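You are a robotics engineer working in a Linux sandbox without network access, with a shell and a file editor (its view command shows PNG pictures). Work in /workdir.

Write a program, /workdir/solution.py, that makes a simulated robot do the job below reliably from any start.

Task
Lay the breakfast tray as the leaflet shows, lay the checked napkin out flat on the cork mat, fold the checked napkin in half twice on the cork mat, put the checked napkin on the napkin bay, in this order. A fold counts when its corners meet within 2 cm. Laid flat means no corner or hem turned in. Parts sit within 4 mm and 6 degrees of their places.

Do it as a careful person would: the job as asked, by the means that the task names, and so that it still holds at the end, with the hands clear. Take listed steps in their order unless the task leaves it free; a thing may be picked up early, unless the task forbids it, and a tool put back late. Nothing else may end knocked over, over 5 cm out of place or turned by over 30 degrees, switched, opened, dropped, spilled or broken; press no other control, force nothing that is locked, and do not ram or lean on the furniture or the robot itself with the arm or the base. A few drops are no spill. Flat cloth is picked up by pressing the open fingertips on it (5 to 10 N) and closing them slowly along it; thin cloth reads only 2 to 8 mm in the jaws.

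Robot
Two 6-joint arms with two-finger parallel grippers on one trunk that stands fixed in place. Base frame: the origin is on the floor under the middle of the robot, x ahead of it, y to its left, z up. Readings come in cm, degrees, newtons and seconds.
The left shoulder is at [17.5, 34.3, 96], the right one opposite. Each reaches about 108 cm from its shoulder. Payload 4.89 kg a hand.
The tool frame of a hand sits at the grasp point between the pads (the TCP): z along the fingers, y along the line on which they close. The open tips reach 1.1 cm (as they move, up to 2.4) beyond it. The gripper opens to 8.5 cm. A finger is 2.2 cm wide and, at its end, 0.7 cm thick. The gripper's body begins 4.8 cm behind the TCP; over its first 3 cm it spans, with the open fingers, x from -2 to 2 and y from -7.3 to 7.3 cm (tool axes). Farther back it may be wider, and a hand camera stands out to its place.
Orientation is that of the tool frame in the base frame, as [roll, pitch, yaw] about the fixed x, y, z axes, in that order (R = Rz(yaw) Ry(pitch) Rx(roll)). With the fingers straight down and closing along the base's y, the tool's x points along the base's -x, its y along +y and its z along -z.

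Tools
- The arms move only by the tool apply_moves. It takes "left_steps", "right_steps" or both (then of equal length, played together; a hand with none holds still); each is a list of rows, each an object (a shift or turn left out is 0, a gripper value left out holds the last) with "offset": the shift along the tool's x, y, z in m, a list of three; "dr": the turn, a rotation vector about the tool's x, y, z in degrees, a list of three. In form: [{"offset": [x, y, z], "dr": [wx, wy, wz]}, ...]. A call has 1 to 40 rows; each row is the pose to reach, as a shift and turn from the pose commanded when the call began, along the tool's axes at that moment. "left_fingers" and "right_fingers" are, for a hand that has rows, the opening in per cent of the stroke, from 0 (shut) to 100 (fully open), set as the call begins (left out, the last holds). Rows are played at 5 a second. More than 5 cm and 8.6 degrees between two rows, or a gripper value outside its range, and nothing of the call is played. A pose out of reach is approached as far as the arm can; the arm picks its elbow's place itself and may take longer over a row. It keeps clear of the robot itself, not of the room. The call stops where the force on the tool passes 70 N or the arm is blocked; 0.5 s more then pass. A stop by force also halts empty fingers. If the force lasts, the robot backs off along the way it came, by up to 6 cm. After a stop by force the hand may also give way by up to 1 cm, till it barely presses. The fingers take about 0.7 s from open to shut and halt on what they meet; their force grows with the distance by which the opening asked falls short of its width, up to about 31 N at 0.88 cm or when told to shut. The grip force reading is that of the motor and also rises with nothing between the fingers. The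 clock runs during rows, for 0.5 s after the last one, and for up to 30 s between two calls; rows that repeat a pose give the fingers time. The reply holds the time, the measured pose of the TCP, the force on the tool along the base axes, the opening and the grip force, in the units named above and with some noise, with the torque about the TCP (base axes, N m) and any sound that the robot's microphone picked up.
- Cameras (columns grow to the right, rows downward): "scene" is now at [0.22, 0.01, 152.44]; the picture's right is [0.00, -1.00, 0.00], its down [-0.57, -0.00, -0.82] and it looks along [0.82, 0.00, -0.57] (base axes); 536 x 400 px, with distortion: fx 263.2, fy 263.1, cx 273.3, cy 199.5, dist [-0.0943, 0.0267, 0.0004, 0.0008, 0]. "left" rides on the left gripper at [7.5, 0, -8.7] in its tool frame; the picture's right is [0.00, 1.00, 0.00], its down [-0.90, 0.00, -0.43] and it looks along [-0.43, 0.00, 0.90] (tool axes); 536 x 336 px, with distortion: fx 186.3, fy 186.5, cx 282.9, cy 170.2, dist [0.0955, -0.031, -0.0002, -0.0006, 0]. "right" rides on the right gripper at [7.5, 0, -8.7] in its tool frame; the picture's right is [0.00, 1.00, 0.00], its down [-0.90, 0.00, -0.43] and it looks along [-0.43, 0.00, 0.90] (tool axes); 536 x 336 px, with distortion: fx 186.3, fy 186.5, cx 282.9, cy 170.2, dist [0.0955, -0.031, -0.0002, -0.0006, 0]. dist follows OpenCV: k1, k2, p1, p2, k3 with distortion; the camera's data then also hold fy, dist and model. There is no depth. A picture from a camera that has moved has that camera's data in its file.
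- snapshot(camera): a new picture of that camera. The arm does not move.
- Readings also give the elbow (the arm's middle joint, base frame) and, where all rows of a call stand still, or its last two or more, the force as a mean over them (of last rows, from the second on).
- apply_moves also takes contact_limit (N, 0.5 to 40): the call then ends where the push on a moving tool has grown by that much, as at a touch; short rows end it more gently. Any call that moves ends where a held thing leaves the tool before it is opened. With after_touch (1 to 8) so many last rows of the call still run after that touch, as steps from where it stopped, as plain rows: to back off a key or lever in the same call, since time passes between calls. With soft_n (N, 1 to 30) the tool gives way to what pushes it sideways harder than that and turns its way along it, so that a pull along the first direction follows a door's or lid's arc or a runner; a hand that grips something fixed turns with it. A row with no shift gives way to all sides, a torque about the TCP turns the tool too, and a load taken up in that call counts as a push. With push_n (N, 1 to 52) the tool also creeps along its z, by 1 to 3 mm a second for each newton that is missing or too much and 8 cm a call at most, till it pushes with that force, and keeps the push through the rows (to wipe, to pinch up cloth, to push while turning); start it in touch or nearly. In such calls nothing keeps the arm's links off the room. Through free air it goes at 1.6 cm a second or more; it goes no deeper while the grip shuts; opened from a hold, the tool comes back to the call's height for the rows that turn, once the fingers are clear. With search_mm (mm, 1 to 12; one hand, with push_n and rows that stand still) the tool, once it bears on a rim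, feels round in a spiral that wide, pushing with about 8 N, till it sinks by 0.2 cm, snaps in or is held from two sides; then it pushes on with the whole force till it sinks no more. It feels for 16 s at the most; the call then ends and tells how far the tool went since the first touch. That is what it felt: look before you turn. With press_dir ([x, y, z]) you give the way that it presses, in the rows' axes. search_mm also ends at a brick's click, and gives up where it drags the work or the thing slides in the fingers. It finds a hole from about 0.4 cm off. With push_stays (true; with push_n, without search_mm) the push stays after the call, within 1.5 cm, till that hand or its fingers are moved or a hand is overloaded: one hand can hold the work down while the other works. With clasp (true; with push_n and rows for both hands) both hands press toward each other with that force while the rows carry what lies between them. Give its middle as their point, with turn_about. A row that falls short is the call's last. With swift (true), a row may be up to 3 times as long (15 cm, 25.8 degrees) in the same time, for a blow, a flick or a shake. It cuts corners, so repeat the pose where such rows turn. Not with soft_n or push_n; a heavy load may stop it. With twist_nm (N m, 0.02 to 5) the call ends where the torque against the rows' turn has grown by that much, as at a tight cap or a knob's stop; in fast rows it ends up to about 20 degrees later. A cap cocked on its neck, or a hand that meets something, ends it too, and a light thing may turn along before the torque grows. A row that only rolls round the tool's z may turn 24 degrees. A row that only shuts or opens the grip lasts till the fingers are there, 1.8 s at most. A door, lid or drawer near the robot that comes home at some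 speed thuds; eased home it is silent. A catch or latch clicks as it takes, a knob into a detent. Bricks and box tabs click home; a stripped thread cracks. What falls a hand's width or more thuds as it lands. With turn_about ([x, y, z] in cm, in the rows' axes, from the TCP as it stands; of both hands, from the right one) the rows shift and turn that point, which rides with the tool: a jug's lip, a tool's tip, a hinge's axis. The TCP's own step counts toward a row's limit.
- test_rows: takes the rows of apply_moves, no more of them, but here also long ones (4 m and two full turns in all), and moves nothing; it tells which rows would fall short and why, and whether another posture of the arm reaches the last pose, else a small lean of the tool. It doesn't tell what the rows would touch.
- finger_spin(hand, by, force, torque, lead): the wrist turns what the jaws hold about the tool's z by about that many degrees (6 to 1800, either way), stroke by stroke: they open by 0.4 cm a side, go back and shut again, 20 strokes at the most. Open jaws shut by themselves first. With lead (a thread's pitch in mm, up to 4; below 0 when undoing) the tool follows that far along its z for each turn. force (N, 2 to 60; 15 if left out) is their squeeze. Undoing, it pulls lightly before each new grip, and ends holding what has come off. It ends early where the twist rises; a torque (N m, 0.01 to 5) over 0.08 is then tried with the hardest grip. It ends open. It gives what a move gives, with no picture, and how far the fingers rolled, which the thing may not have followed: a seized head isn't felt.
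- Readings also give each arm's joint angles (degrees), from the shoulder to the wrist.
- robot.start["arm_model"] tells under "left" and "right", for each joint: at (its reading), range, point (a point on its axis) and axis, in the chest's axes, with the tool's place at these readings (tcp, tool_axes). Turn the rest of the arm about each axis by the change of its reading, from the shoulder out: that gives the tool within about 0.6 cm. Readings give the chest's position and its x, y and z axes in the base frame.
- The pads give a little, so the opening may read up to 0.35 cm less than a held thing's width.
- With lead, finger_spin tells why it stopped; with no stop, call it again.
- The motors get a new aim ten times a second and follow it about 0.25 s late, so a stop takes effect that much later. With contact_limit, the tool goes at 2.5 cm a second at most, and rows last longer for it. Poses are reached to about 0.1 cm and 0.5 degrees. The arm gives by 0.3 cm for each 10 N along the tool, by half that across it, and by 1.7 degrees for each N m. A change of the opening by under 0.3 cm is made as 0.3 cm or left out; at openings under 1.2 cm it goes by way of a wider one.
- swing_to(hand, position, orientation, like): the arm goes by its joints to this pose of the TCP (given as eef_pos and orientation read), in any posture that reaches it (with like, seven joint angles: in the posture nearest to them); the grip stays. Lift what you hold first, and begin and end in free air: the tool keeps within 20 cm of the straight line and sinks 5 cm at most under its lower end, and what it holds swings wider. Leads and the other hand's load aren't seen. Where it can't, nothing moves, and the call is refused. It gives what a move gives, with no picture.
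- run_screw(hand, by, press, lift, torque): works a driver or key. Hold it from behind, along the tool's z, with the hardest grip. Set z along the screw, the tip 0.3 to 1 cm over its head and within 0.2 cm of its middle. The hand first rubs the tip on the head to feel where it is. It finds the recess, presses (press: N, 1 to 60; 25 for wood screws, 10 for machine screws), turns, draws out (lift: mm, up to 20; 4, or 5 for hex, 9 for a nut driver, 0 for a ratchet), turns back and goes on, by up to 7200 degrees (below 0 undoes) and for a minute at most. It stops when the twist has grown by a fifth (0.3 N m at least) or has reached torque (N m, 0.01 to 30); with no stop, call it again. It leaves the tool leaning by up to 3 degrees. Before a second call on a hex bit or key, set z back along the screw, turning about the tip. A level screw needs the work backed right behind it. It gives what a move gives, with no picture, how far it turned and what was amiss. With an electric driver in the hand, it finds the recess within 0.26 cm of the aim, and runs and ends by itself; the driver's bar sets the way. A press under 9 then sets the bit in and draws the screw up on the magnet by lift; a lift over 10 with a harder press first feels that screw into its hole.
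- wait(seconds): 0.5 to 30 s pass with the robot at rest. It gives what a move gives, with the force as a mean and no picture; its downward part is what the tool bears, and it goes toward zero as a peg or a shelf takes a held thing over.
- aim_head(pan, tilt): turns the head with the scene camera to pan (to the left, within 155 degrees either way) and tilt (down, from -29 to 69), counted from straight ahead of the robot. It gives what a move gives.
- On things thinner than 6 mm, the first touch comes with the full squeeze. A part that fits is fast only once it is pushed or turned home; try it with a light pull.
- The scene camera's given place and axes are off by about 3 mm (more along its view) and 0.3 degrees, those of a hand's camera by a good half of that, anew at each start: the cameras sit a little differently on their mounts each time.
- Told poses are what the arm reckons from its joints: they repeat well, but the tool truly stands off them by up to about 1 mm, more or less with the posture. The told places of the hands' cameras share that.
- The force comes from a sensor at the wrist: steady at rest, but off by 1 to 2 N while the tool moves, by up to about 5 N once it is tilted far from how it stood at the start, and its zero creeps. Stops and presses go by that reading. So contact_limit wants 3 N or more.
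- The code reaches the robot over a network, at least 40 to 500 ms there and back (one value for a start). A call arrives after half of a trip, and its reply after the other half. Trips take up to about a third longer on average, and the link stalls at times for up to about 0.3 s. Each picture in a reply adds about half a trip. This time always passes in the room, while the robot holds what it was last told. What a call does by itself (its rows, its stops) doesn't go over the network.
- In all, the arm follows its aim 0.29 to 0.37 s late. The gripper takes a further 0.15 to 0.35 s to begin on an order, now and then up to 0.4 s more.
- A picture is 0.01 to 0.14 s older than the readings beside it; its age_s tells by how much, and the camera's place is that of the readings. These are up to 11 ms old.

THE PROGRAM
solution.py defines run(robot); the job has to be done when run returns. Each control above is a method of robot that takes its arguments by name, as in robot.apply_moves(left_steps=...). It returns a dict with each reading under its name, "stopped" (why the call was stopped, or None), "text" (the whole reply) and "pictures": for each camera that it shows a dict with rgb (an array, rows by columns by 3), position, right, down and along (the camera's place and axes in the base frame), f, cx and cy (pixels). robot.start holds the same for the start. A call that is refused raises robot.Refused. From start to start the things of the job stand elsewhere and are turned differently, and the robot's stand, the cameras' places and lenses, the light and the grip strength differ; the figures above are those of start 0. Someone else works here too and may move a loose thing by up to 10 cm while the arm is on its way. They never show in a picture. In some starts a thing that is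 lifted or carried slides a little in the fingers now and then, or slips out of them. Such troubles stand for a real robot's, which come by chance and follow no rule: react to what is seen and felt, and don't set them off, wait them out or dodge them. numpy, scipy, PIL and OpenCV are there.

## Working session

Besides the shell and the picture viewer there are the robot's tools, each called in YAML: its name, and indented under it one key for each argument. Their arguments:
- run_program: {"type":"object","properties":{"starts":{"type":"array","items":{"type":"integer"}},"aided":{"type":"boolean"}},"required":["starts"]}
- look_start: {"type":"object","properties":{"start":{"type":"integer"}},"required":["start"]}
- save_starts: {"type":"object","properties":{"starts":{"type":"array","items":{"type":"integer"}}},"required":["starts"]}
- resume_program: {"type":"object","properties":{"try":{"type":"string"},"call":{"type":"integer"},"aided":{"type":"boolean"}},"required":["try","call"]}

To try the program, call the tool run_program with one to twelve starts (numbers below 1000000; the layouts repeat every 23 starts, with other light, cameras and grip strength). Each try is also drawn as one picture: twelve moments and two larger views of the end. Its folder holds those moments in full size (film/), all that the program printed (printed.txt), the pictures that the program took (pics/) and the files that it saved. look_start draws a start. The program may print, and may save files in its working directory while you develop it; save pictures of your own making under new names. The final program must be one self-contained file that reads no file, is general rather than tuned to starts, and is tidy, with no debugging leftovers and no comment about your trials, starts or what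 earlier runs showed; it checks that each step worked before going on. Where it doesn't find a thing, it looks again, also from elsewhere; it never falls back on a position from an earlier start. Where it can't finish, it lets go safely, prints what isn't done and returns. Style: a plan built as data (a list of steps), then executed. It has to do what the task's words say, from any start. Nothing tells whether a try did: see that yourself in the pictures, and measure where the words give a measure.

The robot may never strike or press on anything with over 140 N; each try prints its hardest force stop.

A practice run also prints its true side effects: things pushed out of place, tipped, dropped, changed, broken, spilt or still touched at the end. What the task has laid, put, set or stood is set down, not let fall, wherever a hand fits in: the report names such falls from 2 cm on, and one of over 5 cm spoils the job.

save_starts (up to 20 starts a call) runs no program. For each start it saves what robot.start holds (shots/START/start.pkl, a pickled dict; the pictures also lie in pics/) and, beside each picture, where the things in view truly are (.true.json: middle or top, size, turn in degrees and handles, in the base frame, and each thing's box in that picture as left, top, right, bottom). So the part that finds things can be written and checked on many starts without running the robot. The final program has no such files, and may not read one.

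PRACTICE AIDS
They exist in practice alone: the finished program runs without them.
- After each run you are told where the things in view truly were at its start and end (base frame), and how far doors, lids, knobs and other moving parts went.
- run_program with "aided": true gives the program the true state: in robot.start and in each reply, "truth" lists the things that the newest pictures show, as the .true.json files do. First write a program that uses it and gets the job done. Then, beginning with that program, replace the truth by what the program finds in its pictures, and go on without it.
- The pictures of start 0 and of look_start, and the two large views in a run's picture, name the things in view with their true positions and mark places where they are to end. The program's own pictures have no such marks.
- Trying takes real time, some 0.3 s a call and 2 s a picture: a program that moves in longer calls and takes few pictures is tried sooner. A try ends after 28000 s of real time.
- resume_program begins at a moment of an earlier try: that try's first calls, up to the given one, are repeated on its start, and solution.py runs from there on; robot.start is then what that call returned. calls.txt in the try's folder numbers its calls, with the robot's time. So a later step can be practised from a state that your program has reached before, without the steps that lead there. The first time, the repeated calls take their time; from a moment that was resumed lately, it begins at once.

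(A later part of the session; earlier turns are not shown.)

```bash
cd /workdir/dev; cat base.py vis.py
```

```text
from dataclasses import dataclass
from functools import cached_property
from itertools import product

import numpy as np
import cv2
from scipy import ndimage, optimize
from scipy.spatial.transform import Rotation as Rot

# Lengths are in cm, angles in degrees, places in the base frame.
HANDS = ("left", "right")
SIDE = {"left": 1.0, "right": -1.0}
UP = np.array([0.0, 0.0, 1.0])
ARM_BASE, ARM_OFFSET, WRIST_LINK, HAND_LINK, ARM_REACH = np.array([6.0, 42.0, 96.0]), 13.4, 10.0, 24.2, 80.3
UPPER_ARM, FOREARM = 42.5, 39.2
STROKE, CAMERA = 8.5, np.array([7.5, 0.0, -8.7])
FINGERS_DOWN = np.diag([-1.0, 1.0, -1.0])


class Trouble(Exception):
    """A step did not work."""


class Undone(Trouble):
    """What an earlier step should have left is not there."""


# ---------------------------------------------------------------- geometry

def unit(deg):
    return np.stack([np.cos(np.radians(deg)), np.sin(np.radians(deg))], -1)


def heading(v):
    return float(np.degrees(np.arctan2(v[1], v[0])))


def wrap(angle, about=0.0, period=360.0):
    return (angle - about + period / 2) % period - period / 2 + about


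def length(v):
    return np.linalg.norm(v, axis=-1)


def ramp(v, lo, hi):
    return np.clip((v - lo) / (hi - lo), 0, 1)


def circle(radius, z=0.0, count=48):
    return np.c_[radius * unit(np.arange(count) * 360 / count), np.full(count, z)]


def grid(half, step):
    """Level offsets that fill a rectangle."""
    x, y = (np.arange(-h, h + 1e-6, step) for h in np.broadcast_to(half, 2))
    return np.stack(np.meshgrid(x, y, [0.0], indexing="ij"), -1)[:, :, 0]


def pose(place, yaw=0.0, lean=(0.0, 0.0)):
    """A pose is [x, y, z, yaw, lean x, lean y]: fingers down, turned by yaw, then tipped toward lean."""
    return np.r_[place, yaw, lean].astype(float)


def axes(q):
    return (Rot.from_rotvec([q[5], -q[4], 0], degrees=True) * Rot.from_euler("z", q[3], degrees=True)).as_matrix() @ FINGERS_DOWN


def posed(place, r, near_yaw):
    """The pose whose tool has the axes r."""
    lean = np.degrees(np.arccos(np.clip(-r[2, 2], -1, 1))) * unit(heading(r[:, 2]))
    turn = axes(pose(np.zeros(3), 0, lean)).T @ r
    return pose(place, wrap(-heading(turn[:, 0]), near_yaw), lean)


def moved(q, by):
    return q + np.r_[by, np.zeros(6 - len(by))]


def radial(hand, p):
    """Heading from an arm's base to a point."""
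    return heading([p[0] - ARM_BASE[0], p[1] - SIDE[hand] * ARM_BASE[1]])


def reaches(hand, q, limit=ARM_REACH):
    z = axes(q)[:, 2]
    wrist = q[:3] - HAND_LINK * z - ARM_BASE * [1, SIDE[hand], 1]
    pan = heading(wrist) + SIDE[hand] * np.degrees(np.arcsin(min(1.0, ARM_OFFSET / length(wrist[:2]))))
    across = np.r_[unit(pan + 90), 0]
    link = np.cross(z, across)
    wrist = wrist - WRIST_LINK * link / length(link)
    wrist, link = (np.array([v[:2] @ unit(pan), v[2]]) for v in (wrist, link))
    stretch = length(wrist)
    bend = np.degrees(np.arccos(min(1.0, (FOREARM ** 2 + stretch ** 2 - UPPER_ARM ** 2) / (2 * FOREARM * stretch))))
    return stretch < limit and abs(q[3] - pan) < 165 and bend - heading(wrist) + heading(link) < 180


def leaning(hand, place, yaw, level_tips, most=70):
    """The most upright pose that the arm reaches there, or None; level_tips keeps both tips at one height."""
    way = radial(hand, place)
    if level_tips:
        way = wrap(yaw, way, 180)
    poses = (pose(place, yaw, tilt * unit(way)) for tilt in np.arange(0, most + 1, 2.0))
    return next((q for q in poses if reaches(hand, q)), None)


def tip_reach(gap):
    """How far the fingertips stand out beyond the TCP."""
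    return 2.4 - 1.3 * (gap / STROKE) ** 2.5


def hand_points(q, gap):
    """Points on the faces of the fingers, the gripper's body and its camera that can meet something below."""
    g, tip = gap / 2, tip_reach(gap)
    finger = [(1.1, g, tip), (1.1, g + 0.8, tip), (1.1, g + 1.4, tip - 1.8), (1.3, g + 1.7, tip - 3.2),
              (1.9, g + 2.8, tip - 4.2), (2.0, 4.8 + 0.6 * g, -4.8), (3.6, 2.0, -5.2)]
    points = [(sx * x, sy * y, z) for x, y, z in finger for sx in (-1, 0, 1) for sy in (-1, 1)]
    points += [(x, y, z) for x, z in ((5.5, -7.3), (8.0, -7.3), (10.0, -8.5), (10.0, -12.0)) for y in (-2.6, 0, 2.6)]
    return q[:3] + np.array(points) @ axes(q).T


# ---------------------------------------------------------------- cameras

class Picture:
    def __init__(self, data, hands=()):
        self.rgb = np.ascontiguousarray(data["rgb"], np.uint8)
        self.pos = np.array(data["position"], float)
        u, _, vt = np.linalg.svd(np.array([data["right"], data["down"], data["along"]], float))
        self.R = u @ vt
        self.K = np.array([[data["f"], 0, data["cx"]], [0, data.get("fy", data["f"]), data["cy"]], [0, 0, 1.0]])
        self.dist = np.array(data.get("dist", np.zeros(5)), float)
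        self.free = np.zeros(self.rgb.shape[:2], np.uint8)
        self.free[2:-2, 2:-2] = 1
        for q, gap in hands:
            self.blank_hand(q[:3], axes(q), gap)

    def project(self, points):
        c = (np.asarray(points, float) - self.pos) @ self.R.T
        x, y = (c[..., k] / np.maximum(c[..., 2], 1e-3) for k in (0, 1))
        r2 = x * x + y * y
        k1, k2, p1, p2, k3 = self.dist
        gain = 1 + r2 * (k1 + r2 * (k2 + r2 * k3))
        u = x * gain + 2 * p1 * x * y + p2 * (r2 + 2 * x * x)
        v = y * gain + p1 * (r2 + 2 * y * y) + 2 * p2 * x * y
        pixels = np.stack([u * self.K[0, 0] + self.K[0, 2], v * self.K[1, 1] + self.K[1, 2]], -1)
        pixels[r2 > 3.0] = -1e3
        return pixels

    def sample(self, layer, pixels, nearest=False):
        """A layer's values at pixels of any shape; 0 outside the picture."""
        flat = pixels.reshape(-1, 2).astype(np.float32)
        flat = np.pad(flat, ((0, -len(flat) % 1000), (0, 0))).reshape(-1, 1000, 2)
        values = cv2.remap(layer, flat, None, cv2.INTER_NEAREST if nearest else cv2.INTER_LINEAR)
        return values.reshape(-1, *layer.shape[2:])[:pixels[..., 0].size].reshape(*pixels.shape[:-1], *layer.shape[2:])

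    def shows(self, pixels):
        return self.sample(self.free, pixels, True) > 0

    @cached_property
    def log(self):
        return cv2.GaussianBlur(np.log(self.rgb.astype(np.float32) + 8), (0, 0), 0.6)

    @cached_property
    def tint(self):
        """Redness, yellowness and brightness, each counted from those of the green table top."""
        tint = np.dstack([self.log[..., 0] - self.log[..., 1], self.log[..., 1] - self.log[..., 2], self.log.mean(-1)])
        table = (tint[..., 0] < -0.03) & (tint[..., 1] > 0.06) & (tint[..., 2] > 3.9) & (self.free > 0)
        return tint - (np.median(tint[table], 0) if table.sum() > 300 else np.float32([-0.15, 0.22, 4.7]))

    def blank_hand(self, p, r, gap):
        """Marks the pixels that a gripper covers."""
        def block(*levels):
            return np.array([[s * x, y, z] for x, y0, y1, z in levels for s in (-1, 1) for y in (y0, y1)])
        g, tip = gap / 2, tip_reach(gap) + 0.2
        finger = [block((1.3, g - 0.2, g + 1.0, tip), (1.4, g - 0.2, g + 2.0, tip - 4.0)),
                  block((2.1, g + 0.2, g + 3.2, tip - 3.6), (2.1, 0.6, 5.0 + 0.6 * g, -6.5), (2.1, 0.6, 5.5, -9.0))]
        blocks = finger + [f * [1, -1, 1] for f in finger] + [block((3.6, -4.5, 4.5, -5.2), (4.0, -4.5, 4.5, -9.0))]
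        if length(self.pos - p - r @ CAMERA) > 1.5:
            blocks.append(block((7.5, -5, 5, -7.0), (7.5, -5, 5, -30.0)) + [2.5, 0, 0])
        mix = np.linspace(0, 1, 7)[:, None, None, None]
        for b in blocks:
            pixels = self.project(p + (b[:, None] * mix + b[None] * (1 - mix)).reshape(-1, 3) @ r.T)
            pixels = pixels[pixels[:, 0] > -999]
            if len(pixels) > 2:
                cv2.fillConvexPoly(self.free, cv2.convexHull(pixels.astype(np.int32)), 0)


# ---------------------------------------------------------------- motion

class Body:
    """The robot, moved by poses in the base frame."""

    def __init__(self, robot):
        self.robot, self.last = robot, dict(robot.start)
        self.yaw = {hand: 0.0 for hand in HANDS}
        self.mount_error = {hand: np.zeros(6) for hand in HANDS}

    def call(self, control, **args):
        try:
            self.last.update(getattr(self.robot, control)(**args))
        except self.robot.Refused as refusal:
            raise Trouble(f"{control} was refused: {refusal}") from None

    def at(self, hand):
        r = Rot.from_euler("xyz", self.last[hand + "_orientation"], degrees=True).as_matrix()
        q = posed(self.last[hand + "_eef_pos"], r, self.yaw[hand])
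        self.yaw[hand] = q[3]
        return q

    def gap(self, hand):
        return self.last[hand + "_finger_gap"]

    def force(self, hand):
        return np.array(self.last[hand + "_ft_force"], float)

    def snap(self, camera):
        self.call("snapshot", camera=camera)
        pic = Picture(self.last["pictures"][camera], [(self.at(h), self.gap(h)) for h in HANDS])
        if camera in HANDS:
            shift, turn = self.mount_error[camera].reshape(2, 3) @ axes(self.at(camera)).T
            pic.pos, pic.R = pic.pos + shift, Rot.from_rotvec(turn).apply(pic.R)
        return pic

    def play(self, rows, gaps=None, **options):
        """Plays up to 40 poses for each hand in rows."""
        for hand, poses in rows.items():
            q0 = self.at(hand)
            r0 = axes(q0)
            options[hand + "_steps"] = [
                {"offset": (r0.T @ (q[:3] - q0[:3]) / 100).tolist(),
                 "dr": Rot.from_matrix(r0.T @ axes(q)).as_rotvec(degrees=True).tolist()} for q in poses]
            if gaps and hand in gaps:
                options[hand + "_fingers"] = float(np.clip(100 * gaps[hand] / STROKE, 0, 100))
            self.yaw[hand] = (q0[3] + poses[-1][3]) / 2
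        self.call("apply_moves", **options)
        return self.last["stopped"]

    def go(self, ways, gaps=None, step=4.5, rest=0, **options):
        """Moves hands together through their lists of poses; returns why the move was stopped, or None."""
        ways = {h: np.atleast_2d(w) for h, w in ways.items()}
        rows = {h: [self.at(h)] for h in ways}
        for leg in range(max(len(w) for w in ways.values())):
            ends = {h: (rows[h][-1], w[min(leg, len(w) - 1)]) for h, w in ways.items()}
            n = int(np.ceil(max(max(length(b[:3] - a[:3]) / step, length(b[3:] - a[3:]) / 7.5, 1e-3)
                                for a, b in ends.values())))
            for h, (a, b) in ends.items():
                rows[h] += [a + (b - a) * k / n for k in range(1, n + 1)]
        rows = {h: r[1:] + r[-1:] * rest for h, r in rows.items()}
        for first in range(0, len(next(iter(rows.values()))), 38):
            part = {h: r[first:first + 38] for h, r in rows.items()}
            if self.play(part, gaps if first == 0 else None, **options):
                return self.last["stopped"]
            if "push_n" not in options and any(length(self.at(h)[:3] - r[-1][:3]) > 0.9 for h, r in part.items()):
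                return "the arm fell short"
        return None

    def move(self, ways, gaps=None, **options):
        """Like go, for moves that nothing should stop."""
        stop = self.go(ways, gaps, **options)
        if stop:
            raise Trouble(stop)

    def stay(self, hands, gap=None, rows=2, **options):
        gaps = None if gap is None else {h: gap for h in hands}
        return self.play({h: [self.at(h)] * rows for h in hands}, gaps, **options)

    def raise_to(self, hands, z):
        low = {h: moved(self.at(h), (z - self.at(h)[2]) * UP) for h in hands if self.at(h)[2] < z - 0.5}
        return self.go({h: within_reach(h, q) for h, q in low.items()}) if low else None

    def park(self):
        """Takes both hands up and away from the table."""
        self.raise_to(HANDS, 92)
        self.move({h: pose([42, 62 * SIDE[h], 104]) for h in HANDS})


def within_reach(hand, q):
    """The pose, leaned more or less if the arm needs that."""
    way = unit(radial(hand, q))
    for extra in sorted(range(-30, 60, 2), key=abs):
        if reaches(hand, q + np.r_[0, 0, 0, 0, extra * way]):
            return q + np.r_[0, 0, 0, 0, extra * way]
    raise Trouble(f"the {hand} arm does not reach {q[:3].round()}")


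def view_pose(hand, target, distance, yaw=None, least=-10):
    """A pose from which the hand's camera sees the target clear of the fingers, from as steeply as it can."""
    yaw = 0.7 * radial(hand, target) if yaw is None else yaw
    for tilt in np.arange(least, 50, 2.0):
        q = pose(target, yaw, tilt * unit(yaw))
        q[:3] -= distance * axes(pose(target, yaw, (tilt + 9.5) * unit(yaw)))[:, 2] + axes(q) @ CAMERA
        if reaches(hand, q):
            break
    return q


# ---------------------------------------------------------------- seeing the napkin

TABLE_Z, MAT_HALF, NAPKIN, CHECK = 74.0, 21.5, 31.2, 1.95


class TopView:
    """A picture redrawn as a map of a level plane: rows along x, columns along y."""

    def __init__(self, pic, centre, half, z=TABLE_Z, res=0.1):
        self.pic, self.res, self.origin = pic, res, np.asarray(centre, float)[:2] - half
        steps = np.arange(0, 2 * half, res)
        self.xy = self.origin + np.stack(np.meshgrid(steps, steps, indexing="ij"), -1)
        px = pic.project(np.dstack([self.xy, np.full(self.xy.shape[:2], z)])).astype(np.float32)
        self.rgb = cv2.remap(pic.rgb, px[..., 0], px[..., 1], cv2.INTER_LINEAR)
        self.seen = cv2.remap(pic.free, px[..., 0], px[..., 1], cv2.INTER_NEAREST) > 0
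        log = np.log(cv2.GaussianBlur(self.rgb.astype(np.float32), (0, 0), 0.1 / res) + 5)
        self.red, self.yellow, self.light = log[..., 0] - log[..., 1], log[..., 1] - log[..., 2], log.mean(-1)

    def at(self, layer, xy):
        ij = (np.asarray(xy) - self.origin) / self.res
        return ndimage.map_coordinates(layer, [ij[..., 0], ij[..., 1]], order=1, mode="nearest", output=float)

    def square(self, centre, half):
        return (np.abs(self.xy - np.asarray(centre)[:2]) < half).all(-1)

    def outline(self, mask):
        found = cv2.findContours(mask.astype(np.uint8), cv2.RETR_EXTERNAL, cv2.CHAIN_APPROX_NONE)[0]
        return self.origin + max(found, key=cv2.contourArea)[:, 0, ::-1] * self.res


class Corner:
    def __init__(self, tip, edges, kind, score, clean):
        self.tip, self.edges, self.kind, self.score, self.clean = tip, edges, kind, score, clean
        inward = (edges / np.linalg.norm(edges, axis=1, keepdims=True)).sum(0)
        self.inward = inward / np.linalg.norm(inward)


class ClothView(TopView):
    """The napkin on a square of cork or wood (its middle, and half its side): outline, checks and free corners."""

    def __init__(self, pic, mat, centre=None, half=30.0, res=0.1, height=0.1, mat_half=MAT_HALF):
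        super().__init__(pic, mat if centre is None else centre, half, TABLE_Z + height, res)
        on_mat = self.square(mat, mat_half - 0.5)
        self.cloth = np.zeros_like(on_mat)
        self.area = 0.0
        whole = TopView(pic, mat, mat_half - 0.5, res=0.2)
        if whole.seen.sum() < 200:
            return
        cork = whole.seen & (whole.yellow > np.percentile(whole.yellow[whole.seen], 94) - 0.17)
        self.red -= np.median(whole.red[cork])
        self.yellow -= np.median(whole.yellow[cork])
        self.light -= np.median(whole.light[cork])
        self.cover = np.where(on_mat, ramp(self.yellow, -0.08, -0.26),
                              ramp(self.yellow, -0.22, -0.31) * ramp(self.red, -0.42, -0.33))
        self.cover = np.maximum(self.cover, ramp(self.red, 0.25, 0.4) * (self.yellow < -0.05)) * self.seen
        solid = ndimage.binary_opening(self.cover > 0.5, iterations=int(round(0.2 / res)))
        labels, n = ndimage.label(solid)
        region = self.square(mat, mat_half + 1)
        reds = ndimage.sum((self.red > 0.35) & region, labels, np.arange(1, n + 1)) * res ** 2
        if n and reds.max() > 1.0:
            near = ndimage.binary_dilation(labels == 1 + np.argmax(reds), iterations=int(round(0.3 / res)))
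            self.cloth = ndimage.binary_fill_holes(near & (self.cover > 0.5))
            self.area = self.cloth.sum() * res ** 2
            self.middle = self.xy[self.cloth].mean(0)
        inside = np.where(ndimage.binary_erosion(self.cloth), 1.0, self.cover * ndimage.binary_dilation(self.cloth))
        white, red = ramp(self.red, -0.07, -0.19), ramp(self.red, 0.15, 0.35)
        self.tones = [white * inside, (1 - white - red) * inside, red * inside]
        self.bare = np.where(self.seen, 1 - inside, 0.4)

    def wave(self, headings, about=None, within=None):
        """The stripes that run across each heading: their strength and their phase at the point about."""
        use = self.cloth & self.seen
        if within:
            use &= length(self.xy - about) < within
        skip = max(1, int(0.3 / self.res))
        use, xy, red = (a[::skip, ::skip] for a in (use, self.xy, self.red))
        if use.sum() < 20:
            return np.zeros(np.shape(headings), complex)
        along = (xy[use] - (self.middle if about is None else about)) @ unit(headings).T
        return (red[use] - red[use].mean()) @ np.exp(-1j * np.pi * along / CHECK) / use.sum()

    def sharpest(self, way, about, within):
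        """The heading near way across which the stripes run."""
        ways = way + np.arange(-5, 5.01, 0.25)
        return ways[np.argmax(abs(self.wave(ways, about, within)))]

    def grain(self, about=None, within=None):
        """The heading of the checks' lines that is nearest to straight ahead."""
        best = 0.0
        for steps in (np.arange(-45, 45, 1.5), np.arange(-1.5, 1.5, 0.1)):
            strength = sum(abs(self.wave(best + steps + k, about, within)) for k in (0, 90))
            best += steps[np.argmax(strength)]
        return best

    def on_line(self, point, way, within=5.0):
        """The point, shifted along the heading way onto the nearest line between two rows of checks."""
        phase = np.degrees(np.angle(self.wave(np.array(way), point, within)))
        return point - wrap(phase + 90, 0, 180) / 180 * CHECK * unit(way)

    def peaks(self, span=1.5, widest=128.0):
        """Sharp points of the outline, each with the headings of its two sides."""
        if not self.area:
            return []
        line = ndimage.gaussian_filter1d(self.outline(self.cloth), 0.1 / self.res, axis=0, mode="wrap")
        k = int(span / self.res / 1.15)
        back, ahead = np.roll(line, k, 0) - line, np.roll(line, -k, 0) - line
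        cos = (back * ahead).sum(1) / (np.linalg.norm(back, axis=1) * np.linalg.norm(ahead, axis=1) + 1e-9)
        cos[self.at(self.cloth.astype(float), line + (back + ahead) / 3) < 0.5] = -1
        best = (cos == ndimage.maximum_filter1d(cos, k + 1, mode="wrap")) & (cos > np.cos(np.radians(widest)))
        return [(line[i], heading(back[i]), heading(ahead[i])) for i in np.flatnonzero(best)]

    def corners(self):
        """Fits the pattern of a corner (two by two checks with bare ground around) to every peak."""
        ticks = (np.arange(2)[:, None] + [0.15, 0.5, 0.85]).ravel()
        inner = np.stack(np.meshgrid(ticks, ticks), -1).reshape(-1, 2)
        rim = np.array([[s, t] for s in np.r_[-0.2, ticks] for t in (-0.14, -0.35)])
        outer = np.vstack([rim, rim[:, ::-1]])
        w_in, w_out = np.exp(-0.45 * inner.sum(1)), np.exp(-0.7 * outer.max(1))
        odd = inner.astype(int)
        patterns = [(odd[:, 0] ^ i) + (odd[:, 1] ^ j) for i in (0, 1) for j in (0, 1)]

        def rate(q):
            edges = CHECK * q[:, 4:6, None] * unit(q[:, 2:4])
            at_in, at_out = (q[:, None, :2] + pts @ edges for pts in (inner, outer))
            tones = np.stack([self.at(t, at_in) for t in self.tones])
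            match = np.stack([tones[p, :, np.arange(len(p))].T @ w_in for p in patterns]) / w_in.sum()
            bare = self.at(self.bare, at_out) @ w_out / w_out.sum()
            skew = np.abs(np.cos(np.radians(q[:, 2] - q[:, 3])))
            strain = ((q[:, 4:6] - 1) ** 2).sum(1) + 0.6 * skew ** 2
            return match.max(0) * bare - 0.45 * strain, match.argmax(0), bare, edges

        rng = np.random.default_rng(0)
        found = []
        for tip, one, two in self.peaks():
            q = np.r_[tip, one, two, 1, 1]
            for spread in (1, 1, 0.7, 0.5, 0.3, 0.2):
                tries = np.vstack([q, q + rng.normal(size=(90, 6)) * spread * [0.12, 0.12, 6, 6, 0.08, 0.08]])
                score, kind, bare, edges = rate(tries)
                i = np.argmax(score)
                q = tries[i]
            found.append(Corner(q[:2], edges[i], (0, 1, 1, 2)[kind[i]], score[i], bare[i]))
        found.sort(key=lambda c: -c.score)
        return [c for i, c in enumerate(found) if all(np.linalg.norm(c.tip - d.tip) > 1.5 for d in found[:i])]

    def quad(self):
        """The outline as four straight hems."""
        line = self.outline(self.cloth)
        normals = unit(self.grain() + np.array([0, 90, 180, 270]))
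        slopes = np.arange(-0.1, 0.101, 0.01)
        hems, dents = [], []
        for k in range(4):
            out, run = (line - self.middle) @ normals[k], (line - self.middle) @ normals[(k + 1) % 4]
            side = (out > 0.5 * out.max()) & (run > run.min() + 3.5) & (run < run.max() - 3.5)
            level = out[side] - slopes[:, None] * run[side]
            offsets = np.percentile(level, [50, 70, 85], axis=1)
            miss = level - offsets[..., None]
            cost = (np.minimum(np.abs(miss), 0.5) + np.maximum(miss - 0.5, 0)).mean(-1) + 0.3 * np.abs(slopes)
            i, j = np.unravel_index(np.argmin(cost), cost.shape)
            hems.append(np.r_[normals[k] - slopes[j] * normals[(k + 1) % 4], offsets[i, j]])
            dents.append(-np.percentile(miss[i, j], 3))
        pairs = [np.array([hems[k], hems[(k + 1) % 4]]) for k in range(4)]
        return Quad(self.middle + [np.linalg.solve(p[:, :2], p[:, 2]) for p in pairs], line, max(dents))

    def flaws(self, tip, inward):
        """Where the cloth stays short of its hems near a corner: (depth, place on the hem, way inward), the tip first."""
        line = self.outline(self.cloth)
        about = tip + 8 * inward
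        ways = [self.sharpest(heading(inward) + turn, about, 8) for turn in (-45, 45)]
        hems, flaws = [], []
        for way, across in (ways, ways[::-1]):
            depth, run = (line - tip) @ unit(way), (line - tip) @ unit(across)
            side = (depth < 4) & (run > 3.5) & (run < 13) & (self.at(ndimage.minimum_filter(self.seen, 7), line) > 0.5)
            if side.sum() < 30:
                return None
            spot = tip + 7 * unit(across) + (np.percentile(depth[side], 15) + CHECK - 0.3) * unit(way)
            edge = self.on_line(spot, way, 5) - CHECK * unit(way)
            hems.append(edge @ unit(way))
            dents = (line[side] - edge) @ unit(way)
            flaws.append((dents.max(), line[side][np.argmax(dents)] - dents.max() * unit(way), unit(way)))
        tip = np.linalg.solve(unit(np.array(ways)), hems)
        return [(((line - tip) @ inward).min(), tip, inward)] + flaws


class Quad:
    """Where the hems meet (far left, near left, near right, far right), and how far the cloth stays short of that."""

    def __init__(self, tips, outline, dent):
        self.tips, self.dent, self.middle = tips, dent, tips.mean(0)
        self.sides = length(tips - np.roll(tips, 1, 0))
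        runs = [np.roll(tips, k, 0) - tips for k in (1, -1)]
        inward = sum(r / length(r)[:, None] for r in runs)
        self.inward = inward / length(inward)[:, None]
        self.short = np.array([((outline - t) @ i).min() for t, i in zip(tips, self.inward)])
```

```bash
cd /workdir/dev; cat cloth.py table.py plan.py dv.py dw.py ex.py mk.sh
```

```text
# ---------------------------------------------------------------- laying the napkin out

PINCH_GAP, PINCH_INSET, PINCH_PUSH = 3.4, 1.3, 7.0
TIP_FLAW, HEM_FLAW = 1.15, 0.8


def other(hand):
    return HANDS[1 - HANDS.index(hand)]


def together(steps):
    """Turns a list of {hand: pose} into {hand: list of poses}."""
    return {hand: [step[hand] for step in steps] for hand in steps[0]}


def tips_at(q, spot, height=0.0):
    """The pose, moved so that the lowest edge of the shut fingertips is that high over cloth at a spot."""
    r = axes(q)
    edge = -r[:, :2] @ (np.clip(5 * r[2, :2], -1, 1) * [1.1, 0.7])
    return np.r_[np.r_[spot, TABLE_Z + 0.25 + height] - tip_reach(0) * r[:, 2] - edge, q[3:]]


class ClothWork:
    """What all the work with the napkin shares."""

    def __init__(self, body, table):
        self.body, self.table = body, table

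    def on_mat(self, dx, dy, height):
        return np.r_[self.table.mat + [dx, dy], TABLE_Z + height]

    def parked(self, hand):
        return pose(self.on_mat(-27, 36 * SIDE[hand], 24))

    def alone(self, hand, q, gap):
        """Brings one hand to a pose over the mat, the other one out of its way."""
        body, idle = self.body, other(hand)
        body.raise_to(HANDS, TABLE_Z + 11)
        if length(body.at(idle)[:2] - q[:2]) < 24:
            body.move({idle: self.parked(idle)})
        body.move({hand: q, idle: self.parked(idle)}, {hand: gap}, rest=1)

    def look(self, hand, target, distance, yaw=None, height=0.1):
        self.alone(hand, view_pose(hand, np.r_[target, TABLE_Z], distance, yaw), STROKE)
        return ClothView(self.body.snap(hand), self.table.mat, height=height)

    def look_in_bay(self):
        bay = self.table.on_tray(BAY)
        self.alone("left", view_pose("left", np.r_[bay, TABLE_Z], 26, 0), STROKE)
        return ClothView(self.body.snap("left"), bay, bay, 16.0, height=1.1, mat_half=BAY_HALF)

    def survey(self):
        for hand, shift in (("right", [-7, -1]), ("left", [-2, 6]), ("right", [-14, -8])):
            view = self.look(hand, self.table.mat + shift, 43, 0)
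            rep(f"survey {view.area:.0f}", [])
            if view.area > 40:
                return view
        raise Trouble("the napkin is not to be seen on the mat")

    def reaching(self, hand, spot, height, yaw):
        q = leaning(hand, np.r_[spot, TABLE_Z + height + 2.7], yaw, level_tips=height < 5)
        return tips_at(within_reach(hand, pose(np.r_[spot, TABLE_Z + height + 2.7], yaw)) if q is None else q, spot, height)

    def tips(self, hand):
        q = self.body.at(hand)
        return q[:2] - tips_at(q, np.zeros(2))[:2]

    def holds(self, hand):
        return 0.04 < self.body.gap(hand) < 1.6

    def pinch(self, poses, slack=0.0, push=PINCH_PUSH):
        """Presses the open fingertips on the cloth and shuts them; two hands first slide together by slack each."""
        body = self.body
        low = (0.2 - tip_reach(0) + tip_reach(PINCH_GAP)) * UP
        body.move({h: [moved(q, 3.5 * UP), moved(q, low)] for h, q in poses.items()}, {h: PINCH_GAP for h in poses}, step=3, rest=1)
        body.stay(poses, rows=4, push_n=push)
        if slack:
            body.go({h: moved(body.at(h), slack * unit(heading(poses[other(h)] - poses[h]))) for h in poses}, step=0.5, push_n=push)
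        rep("pushed", list(poses))
        body.stay(poses, 0, rows=5, push_n=push)
        rep('shut', list(poses))
        body.go({h: moved(body.at(h), 1.5 * UP) for h in poses}, {h: 0 for h in poses})
        rep("pinched", list(poses))

    def check_grip(self, hands=HANDS):
        if not all(self.holds(h) for h in hands):
            raise Trouble("the napkin is not in the fingers")

    def let_go(self, hands, gap=3.0):
        """Opens the fingers and draws them back along their own length."""
        body = self.body
        body.stay(hands, gap, rows=4)
        body.go({h: within_reach(h, moved(body.at(h), -7 * axes(body.at(h))[:, 2])) for h in hands}, step=1.8)
        rep("let go", list(hands))

    def set_free(self):
        """After a mishap: brings what the hands still hold down on the mat, and lets go."""
        body = self.body
        busy = [h for h in HANDS if self.holds(h)]
        if len(busy) == 1 and body.at(busy[0])[2] > TABLE_Z + 7:
            hand, idle = busy[0], other(busy[0])
            body.move({idle: self.parked(idle)}, {idle: STROKE})
            spot = self.table.mat + [4, -4 * SIDE[hand]]
            body.move({hand: [self.reaching(hand, p, z, radial(hand, spot)) for p, z in ((spot - [20, 0], 22), (spot, 1))]})
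        elif len(busy) == 2 and body.at("left")[2] > TABLE_Z + 7:
            shift = self.table.mat - (self.tips("left") + self.tips("right")) / 2
            body.move({h: self.reaching(h, self.tips(h) + shift, 1.5, body.at(h)[3]) for h in HANDS})
        self.let_go(HANDS)


class Spreading(ClothWork):
    """The napkin is hung up by two neighbouring corners and drawn onto the mat; turned-in tips are combed out."""

    def corner_grip(self, hand, tip, inward, partner=None):
        """The pose that pinches a corner along its diagonal and keeps the hem to a partner untwisted, or None."""
        yaw, slack = wrap(heading(inward) + 90, radial(hand, tip), 180), 90
        if partner is not None:
            yaw, slack = wrap(wrap(yaw, heading(partner - tip), 180), radial(hand, tip)), 40
        options = []
        for turn in range(-slack, slack + 1, 10):
            q = leaning(hand, np.r_[tip, TABLE_Z + 8], yaw + turn, level_tips=True, most=34)
            if q is not None and self.table.room(q := tips_at(q, tip + PINCH_INSET * inward), PINCH_GAP) > 0.8:
                options.append((abs(turn) + 1.5 * length(q[4:]), q))
        return min(options, key=lambda o: o[0])[1] if options else None

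    def take(self, grips):
        """Looks at the corners from close by and pinches them; grips maps a hand to its (corner, pose). Returns a corner."""
        body = self.body
        hover = {h: within_reach(h, moved(q, 7 * UP)) for h, (_, q) in grips.items()}
        if len(grips) == 1:
            self.alone(*next(iter(hover.items())), STROKE)
        else:
            body.move({"right": within_reach("right", moved(hover["right"], [0, -4, 6]))})
        empty = list(grips)
        for deeper in (0.0, 0.2, 0.6):
            body.move({h: hover[h] for h in empty}, {h: STROKE for h in empty}, rest=2)
            poses = {}
            for h in empty:
                corner, q = grips[h]
                view = ClothView(body.snap(h), self.table.mat, corner.tip, 12.0, 0.07)
                near = [c for c in view.corners() if length(c.tip - corner.tip) < 3.5]
                log("aim", h, corner.tip, corner.score, [(c.tip.round(2).tolist(), round(c.score, 2)) for c in near])
                if near:
                    corner = max(near, key=lambda c: c.score - 0.12 * length(c.tip - corner.tip))
                elif not view.area or length(view.outline(view.cloth) - corner.tip).min() > 1.5:
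                    raise Trouble("the napkin is no longer where it was seen")
                poses[h] = tips_at(q, corner.tip + (PINCH_INSET + deeper) * corner.inward)
            self.pinch(poses, slack=1.5 * (len(poses) - 1))
            empty = [h for h in grips if not self.holds(h)]
            if not empty:
                return corner
        raise Trouble("the fingers do not catch the cloth")

    def lay_down(self, turn=0):
        """Both hands hang the napkin out at the table's edge and draw it over that edge onto the mat.

        If they turn out to hold a diagonal, the left one lets go instead, and the answer is False."""
        body, mat = self.body, self.table.mat
        ends, yaws = {h: self.tips(h) for h in HANDS}, {h: body.at(h)[3] for h in HANDS}
        middle, span = (ends["left"] + ends["right"]) / 2, ends["left"] - ends["right"]
        final = {"left": -50, "right": 50 + turn}

        def pair(centre, height, width, share=1.0):
            across = unit(heading(span) + share * (90 - heading(span)))
            return {h: self.reaching(h, centre + SIDE[h] * width / 2 * across, height, yaws[h] + share * (final[h] - yaws[h]))
                    for h in HANDS}

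        front, width = mat + [-28.5, -2], min(length(span), NAPKIN - 4) - 1
        body.move(together([pair(middle, 12, width, 0)] + [
            pair(middle + s * (front - middle), 12 + 20 * min(1, 1.5 * s), width, s) for s in (0.33, 0.67, 1.0)]))
        taut = body.go(pair(front, 32, NAPKIN + 4), contact_limit=3.0, step=1.0)
        rep("taut")
        self.check_grip()
        if not taut:
            body.move(pair(front, 32, NAPKIN - 8))
            body.stay(["left"], 3.0, rows=4)
            body.move({"left": self.parked("left")})
            return False
        width = length(self.tips("left") - self.tips("right")) - 0.8
        far = mat + [NAPKIN / 2 - 5.0, min(-2, 11.5 - width / 2)]
        body.move(together([pair(front, 32, width), pair(front, 20, width), pair(front + [14, 0], 12, width),
                            pair(far - [6, 0], 3.5, width), pair(far, 1.0, width)]), step=3.5, rest=1)
        rep(f"laid {width:.1f}")
        self.let_go(HANDS)
        return True

    def draw_out(self, turn):
        """The right hand hangs the napkin at the table's edge and draws it across the mat; the left one looks at it."""
        body = self.body
        way = [(-14, 4, 30), (-28.5, 15, 32), (-28.5, 15, 21), (-14, 3, 14), (10, -15, 5)]
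        if self.tips("right")[0] < self.table.mat[0] - 21:
            way[0] = (-24, 10, 30)
        body.move({"left": self.parked("left"), "right": within_reach("right", moved(body.at("right"), 12 * UP))}, {"left": STROKE})
        places = [self.on_mat(*p) for p in way]
        body.move({"right": [within_reach("right", pose(p, max(45 + turn, radial("right", p) - 172))) for p in places]}, step=4)
        rep("drawn out", ["right"])
        body.move({"left": view_pose("left", self.on_mat(-10, 2, 0), 33)}, rest=1)
        view = ClothView(body.snap("left"), self.table.mat)
        self.check_grip(["right"])
        if not view.area:
            raise Trouble("the napkin is not to be seen on the mat")
        return view

    def take_one(self, corners):
        for corner in corners:
            q = self.corner_grip("right", corner.tip, corner.inward)
            if q is not None:
                return self.take({"right": (corner, q)})
        raise Trouble("no corner of the napkin is within reach")

    def take_second(self, view, tip):
        inward = unit(heading(view.xy[view.cloth & (length(view.xy - tip) < 4)].mean(0) - tip))
        log("shoulder", tip, inward)
        for deeper in (0.0, 0.5, 1.0):
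            q = self.corner_grip("left", tip + deeper * inward, inward)
            if q is None:
                raise Trouble("the left hand does not reach the napkin")
            self.body.move({"left": within_reach("left", moved(q, 8 * UP))}, {"left": STROKE})
            self.pinch({"left": q})
            if self.holds("left"):
                break
        self.check_grip()

    def open_heap(self, view):
        """Draws the napkin out by a corner, then lays it down by that corner and by the next one, or its widest point."""
        first = self.take_one((view if view.area > 300 else self.look("right", view.middle, 25)).corners())
        turn, changed_corner, turned_over = 0, False, False
        for _ in range(4):
            view, held = self.draw_out(turn), self.tips("right")
            line, corners = view.outline(view.cloth), view.corners()
            reach, leftward = length(line - held), unit(heading(view.middle - held) - 90)
            neighbours = [c.tip for c in corners if c.score > 0.8 and 22 < length(c.tip - held) < NAPKIN
                          and (first.score < 0.8 or (c.kind + first.kind) % 2)]
            free = [tip for tip in neighbours if (tip - held) @ leftward > 2]
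            aside = (line - held) @ leftward - 10 * ((reach < min(26, reach.max() - 6)) | (line[:, 0] < self.table.mat[0] - 20))
            tip = free[0] if free else line[np.argmax(aside)]
            log("drawn", view.area, reach.max(), "WPR"[first.kind], first.score, len(free), len(neighbours), length(tip - held), [("WPR"[c.kind], c.tip.round(1).tolist(), round(c.score, 2), round(length(c.tip - held))) for c in corners[:4]])
            if not neighbours and reach.max() < 33 and not changed_corner:
                self.body.move({"right": self.reaching("right", held, 0.8, 45 + turn)})
                self.let_go(["right"])
                first = self.take_one([c for c in corners if length(c.tip - held) > reach.max() - 4])
                turn, changed_corner = 0, True
                continue
            if free or turned_over or (length(tip - held) < 33 and not neighbours):
                self.take_second(view, tip)
                if self.lay_down(turn):
                    return
            turn, turned_over = -180 - turn, True
        raise Trouble("two neighbouring corners of the napkin are not to be had")

    def hem_grips(self, left, right):
        grips = {"left": (left, self.corner_grip("left", left.tip, left.inward, right.tip)),
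                 "right": (right, self.corner_grip("right", right.tip, right.inward, left.tip))}
        return grips if all(q is not None for _, q in grips.values()) else None

    def free_hem(self, view):
        """Grips at the two ends of a whole hem that lies open, or None."""
        corners, options = [c for c in view.corners() if c.score > 0.62], []
        for a in corners:
            for b in corners:
                hem = a.tip - b.tip
                askew = max(min(abs(wrap(heading(e) - heading(hem), 0, 180)) for e in c.edges) for c in (a, b))
                if a.score + b.score > 1.55 and NAPKIN - 3 < length(hem) < NAPKIN + 1.5 and askew < 15 and hem[1] > 0.4 * NAPKIN:
                    options.append((a.score + b.score + 0.2 * ((a.kind + b.kind) % 2), self.hem_grips(a, b)))
        return max((o for o in options if o[1]), key=lambda o: o[0], default=(0, None))[1]

    def comb(self, depth, place, inward):
        """Strokes outward just over the cloth with the shut fingertips, which turns a flap back; False if out of reach."""
        stroke = [(2 * depth + 2.2, 7), (2 * depth + 2.2, 0.1), (0.3, 0.1), (0.3, 5)]
        options = []
        for hand, roll, turn in product(HANDS, (0, 90, 180, 270), (-30, 0, 30)):
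            way = radial(hand, place)
            yaw = wrap(heading(inward) + 90 + roll, way)
            for tilt in range(0, 61, 4):
                poses = [tips_at(pose(np.zeros(3), yaw, tilt * unit(way + turn)), place + s * inward, z) for s, z in stroke]
                if all(reaches(hand, q) for q in poses[::-1]):
                    if min(self.table.room(q) for q in poses) > 0.9:
                        cost = tilt + roll % 180 / 4 + abs(yaw - way) / 15 + 0.1 * length(self.body.at(hand)[:2] - place)
                        options.append((cost, hand, poses))
                    break
        if not options:
            return False
        _, hand, poses = min(options, key=lambda o: o[0])
        self.alone(hand, within_reach(hand, moved(poses[0], 3 * UP)), 0)
        self.body.move({hand: [poses[0], moved(poses[1], 1.5 * UP)]}, step=3)
        self.body.move({hand: poses[1:3]}, step=0.7, rest=1)
        rep(f"combed {depth:.1f}", [hand])
        self.body.move({hand: poses[3]})
        return True

    def smooth(self, quad, leeway):
        """Looks at each corner from close by and turns back what is turned in; tells whether all is flat.

        A tip that only stands up a little springs back after the comb; leeway is how much more of that will do."""
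        for k, hand in ((0, "left"), (1, "left"), (3, "right"), (2, "right")):
            tip, inward = quad.tips[k], quad.inward[k]
            before = np.inf
            for combed in range(5):
                yaw = wrap(heading(inward) + 90, radial(hand, tip), 180)
                self.alone(hand, view_pose(hand, np.r_[tip + 2 * inward, TABLE_Z], 24, yaw), STROKE)
                view = ClothView(self.body.snap(hand), self.table.mat, tip + 5 * inward, 14.0, 0.08)
                flaws = view.flaws(tip, inward) if view.area > 60 else None
                rep(f"corner {k} {flaws and [round(float(f[0]), 2) for f in flaws]} {flaws and flaws[0][1].round(1)}", [])
                if flaws is None:
                    return False
                excess = [flaw[0] - most for flaw, most in zip(flaws, (TIP_FLAW, HEM_FLAW, HEM_FLAW))]
                stuck, before = combed == 4 or max(excess) > before - 0.1, max(excess)
                if max(excess) < leeway * stuck:
                    break
                if (stuck and combed > 1) or not self.comb(*flaws[np.argmax(excess)]):
                    return False
        return True

    def clear_bay(self):
        """Takes a napkin that has come unfolded in the bay back to the mat."""
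        view = self.look_in_bay()
        if view.area > 80:
            q = tips_at(pose(np.zeros(3)), view.middle, 1.5)
            self.body.move({"left": moved(q, 8 * UP)})
            self.pinch({"left": q})
            self.body.move({"left": moved(q, [-6, 0, 28])})
            self.set_free()

    def spread(self):
        if self.table.napkin is not None:
            self.clear_bay()
        by_hem, leeway = False, 0.1
        for _ in range(10):
            view = self.survey()
            quad = view.quad() if view.area > 0.87 * NAPKIN ** 2 else None
            if quad:
                log("quad", quad.tips, quad.sides, quad.short, quad.dent)
            try:
                if quad and quad.sides.min() > NAPKIN - 1.6 and np.abs(quad.tips - self.table.mat).max() < MAT_HALF:
                    if self.smooth(quad, leeway):
                        return
                    quad, leeway = self.survey().quad(), min(0.5, leeway + 0.15)
                grips = None
                if quad:
                    grips = self.hem_grips(*(Corner(quad.tips[k] + quad.short[k] * quad.inward[k], quad.inward[[k, k]], 0, 0, 0) for k in (1, 2)))
                elif not by_hem:
                    grips = self.free_hem(view)
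                by_hem = False
                if grips:
                    self.take(grips)
                    if not self.lay_down():
                        raise Trouble("the hands did not hold one hem")
                    by_hem = True
                else:
                    self.open_heap(view)
            except Trouble as trouble:
                log("TROUBLE", str(trouble))
                self.set_free()
        raise Trouble("the napkin does not come to lie flat")


class Table:
    """What is known of the table: where its edge, the mat, the tray, the napkin and the parts are, and what is laid."""

    def __init__(self):
        self.edge = self.mat = self.tray = self.napkin = None
        self.stances, self.laid = {}, {}

    def on_tray(self, offset, tray=None):
        x, y, yaw = self.tray if tray is None else tray
        return [x, y] + offset[0] * unit(yaw) + offset[1] * unit(yaw + 90)

    def seat(self, place):
        """The stance of a part that sits in a well or in another part."""
        if place in WELLS:
            return standing(self.on_tray(WELLS[place]), TRAY_FLOOR)
        return standing(self.stances[place], TRAY_FLOOR + place.seat)

    def move_tray(self, tray):
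        """Notes the tray's place; what is laid goes along."""
        self.tray = tray
        for part, place in self.laid.items():
            if length(self.stances[part] - self.seat(place)) > 0.25:
                self.stances[part] = self.seat(place)

    def things(self, but=()):
        """The parts as upright cylinders: (middle, radius, top)."""
        clouds = [placed(stance, part.cloud) for part, stance in self.stances.items() if part not in but]
        return [(c.mean(0)[:2], length((c - c.mean(0))[:, :2]).max(), c[:, 2].max()) for c in clouds]

    def clearance(self, points, but=()):
        """The least distance from the points to the parts."""
        return min([np.maximum(length(points[:, :2] - middle) - radius, points[:, 2] - top).min()
                    for middle, radius, top in self.things(but)], default=np.inf)

    def room(self, q, gap=0.0):
        """How far a hand stays from the breakfast tray and the crockery, and its body from the table."""
        points = hand_points(q, gap)
        beside = (np.abs(points[:, :2] - self.tray[:2]) - np.array(TRAY_SIZE) / 2).max(1)
        body = points[length(points - q[:3]) > 5]
        return min(np.maximum(beside, points[:, 2] - TRAY_RIM).min(), body[:, 2].min() - TABLE_Z, self.clearance(points))


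# ---------------------------------------------------------------- the plan

@dataclass(eq=False)
class Step:
    what: str
    worker: type
    action: callable
    args: tuple = ()
    tries: int = 3              # in a row
    back_to: "Step" = None      # where to go on if the step's work is undone, or its tries are used up


LEAFLET = [(SALT, "far right"), (GLASS, "far left"), (POT, "near right"), (CUP, "near left"), (LID, POT), (EGG, CUP)]
SPREAD = Step("lay the napkin out flat", Spreading, Spreading.spread, tries=2)
PLAN = [
    Step("find the tray, the mat and the parts", TrayWork, TrayWork.find_tray),
    *(Step(f"lay the {part.name} on the tray", TrayWork, TrayWork.lay, (part, place), tries=6) for part, place in LEAFLET),
    Step("feel for the table's edge", Folding, Folding.feel_edge),
    SPREAD,
    Step("fold the napkin in half", Folding, Folding.fold_once, back_to=SPREAD),
    Step("turn the folded napkin", Folding, Folding.turn_strip, back_to=SPREAD),
    Step("fold the napkin in half again", Folding, Folding.fold_again, back_to=SPREAD),
    Step("look where the tray stands", TrayWork, TrayWork.find_boards),
    Step("put the napkin on the napkin bay", Folding, Folding.carry_to_bay, back_to=SPREAD),
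    Step("check the napkin in the bay", Folding, Folding.check_bay, back_to=SPREAD),
]
FRESH_STARTS = 3


def attempt(what, action, *args):
    """Runs an action; returns what went wrong, or None."""
    try:
        action(*args)
    except Exception as mishap:
        print(f"{what}: {mishap}")
        log("TROUBLE", what, str(mishap) if isinstance(mishap, Trouble) else traceback.format_exc())
        return mishap


def run(robot):
    body, table = Body(robot), Table()
    workers = {kind: kind(body, table) for kind in (TrayWork, Spreading, Folding)}
    dev_setup(body, table, workers)
    index = failures = restarts = 0
    index = dev_first(index)
    while index < len(PLAN):
        step = PLAN[index]
        mishap = attempt(step.what, step.action, workers[step.worker], *step.args)
        if mishap is None:
            rep(f"DONE {step.what}", [])
            index, failures = index + 1, 0
            continue
        attempt("let go", workers[step.worker].set_free)
        failures += 1
        if isinstance(mishap, Undone) or failures == step.tries:
            if step.back_to is None or restarts == FRESH_STARTS:
                break
            index, failures, restarts = PLAN.index(step.back_to), 0, restarts + 1
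    attempt("clear the hands", body.park)
    print("Not done: " + "; ".join(step.what for step in PLAN[index:]) if index < len(PLAN) else "The job is done.")

import os,re
RUN_NO,START_NO=map(int,re.search(r'(\d+)_start(\d+)',os.getcwd()).groups())
def truth_corners(b): return np.array(b.T['checked napkin']['own_corners']) if 'checked napkin' in b.T else np.zeros((4,3))
def misfit(b):
    c=truth_corners(b); d=c[:,None]-c[None]
    return f"planar {length(d[...,:2]).max():.1f} 3d {length(d).max():.1f}"
def dev_first(i): return i
def dev_setup(b,t,w):
    global FRESH_STARTS
    FRESH_STARTS=1
    c0=b.call
    def call(c,**a):
        if b.last.get('t',0)>CAP and not OUT: OUT.append(1); log('OUT OF TIME'); raise Cut()
        return c0(c,**a)
    b.call=call
CAP=900; OUT=[]
class Cut(BaseException): pass

_run=run
def run(robot):
    try: _run(robot)
    except Cut: print('cut')

import time, json, builtins, traceback
_LOG=open('log.txt','w')
_B=[None]
def log(*a):
    a=[np.round(x,2).tolist() if isinstance(x,(np.ndarray,float,np.floating)) else x for x in a]
    builtins.print(f"[{_B[0].last.get('t')} c{_B[0].n}]" if _B[0] else '',*a,file=_LOG,flush=True)
TRUTHS=[]
_init=Body.__init__
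def init_log(self,robot):
    _init(self,robot); _B[0]=self; self.n=0; self.T={t['name']:t for t in robot.start.get('truth') or []}
Body.__init__=init_log
_call=Body.call
def call_log(self,c,**a):
    self.n+=1
    _call(self,c,**a)
    self.T.update({t['name']:t for t in self.last.get('truth') or []})
    if c!='snapshot' and self.last['stopped']: log('   stop:',self.last['stopped'][:110])
Body.call=call_log
_snap=Body.snap
def snap_log(self,cam):
    p=_snap(self,cam)
    TRUTHS.append(dict(cam=cam,n=self.n,t=self.last.get('t'),truth=self.last.get('truth'),gap={h:self.gap(h) for h in HANDS},q={h:self.at(h).tolist() for h in HANDS}))
    json.dump(TRUTHS,open('truths.json','w'))
    return p
Body.snap=snap_log
_go=Body.go
def go_log(self,ways,*a,**k):
    r=_go(self,ways,*a,**k)
    if r=='the arm fell short': log('   SHORT',{h:(np.atleast_2d(w)[-1].round(1).tolist(),self.at(h).round(1).tolist()) for h,w in ways.items()},[l for l in self.last['text'].split('\n') if ':' not in l[:26]][:2])
    return r
Body.go=go_log
def rep(tag,hs=HANDS):
    b=_B[0]; n=b.T.get('checked napkin')
    s=' | '.join(f"{h[0]} {b.at(h).round(1).tolist()} F{b.last[h+'_ft_force']} g{b.gap(h)}/{b.last[h+'_grip_force']}".replace(', ',',') for h in hs)
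    log(f"{tag}: {s}", str(n['own_corners']).replace(' ','')+f" {n['lies_open']}" if n else '')
def shots(tag,hs=HANDS):
    b=_B[0]
    for h in hs: b.snap(h); TRUTHS[-1]['tag']=tag
    rep(tag,hs)
#!/bin/bash
cd /workdir/dev
cat "$@" > /workdir/solution.py
python3 -m py_compile /workdir/solution.py
```

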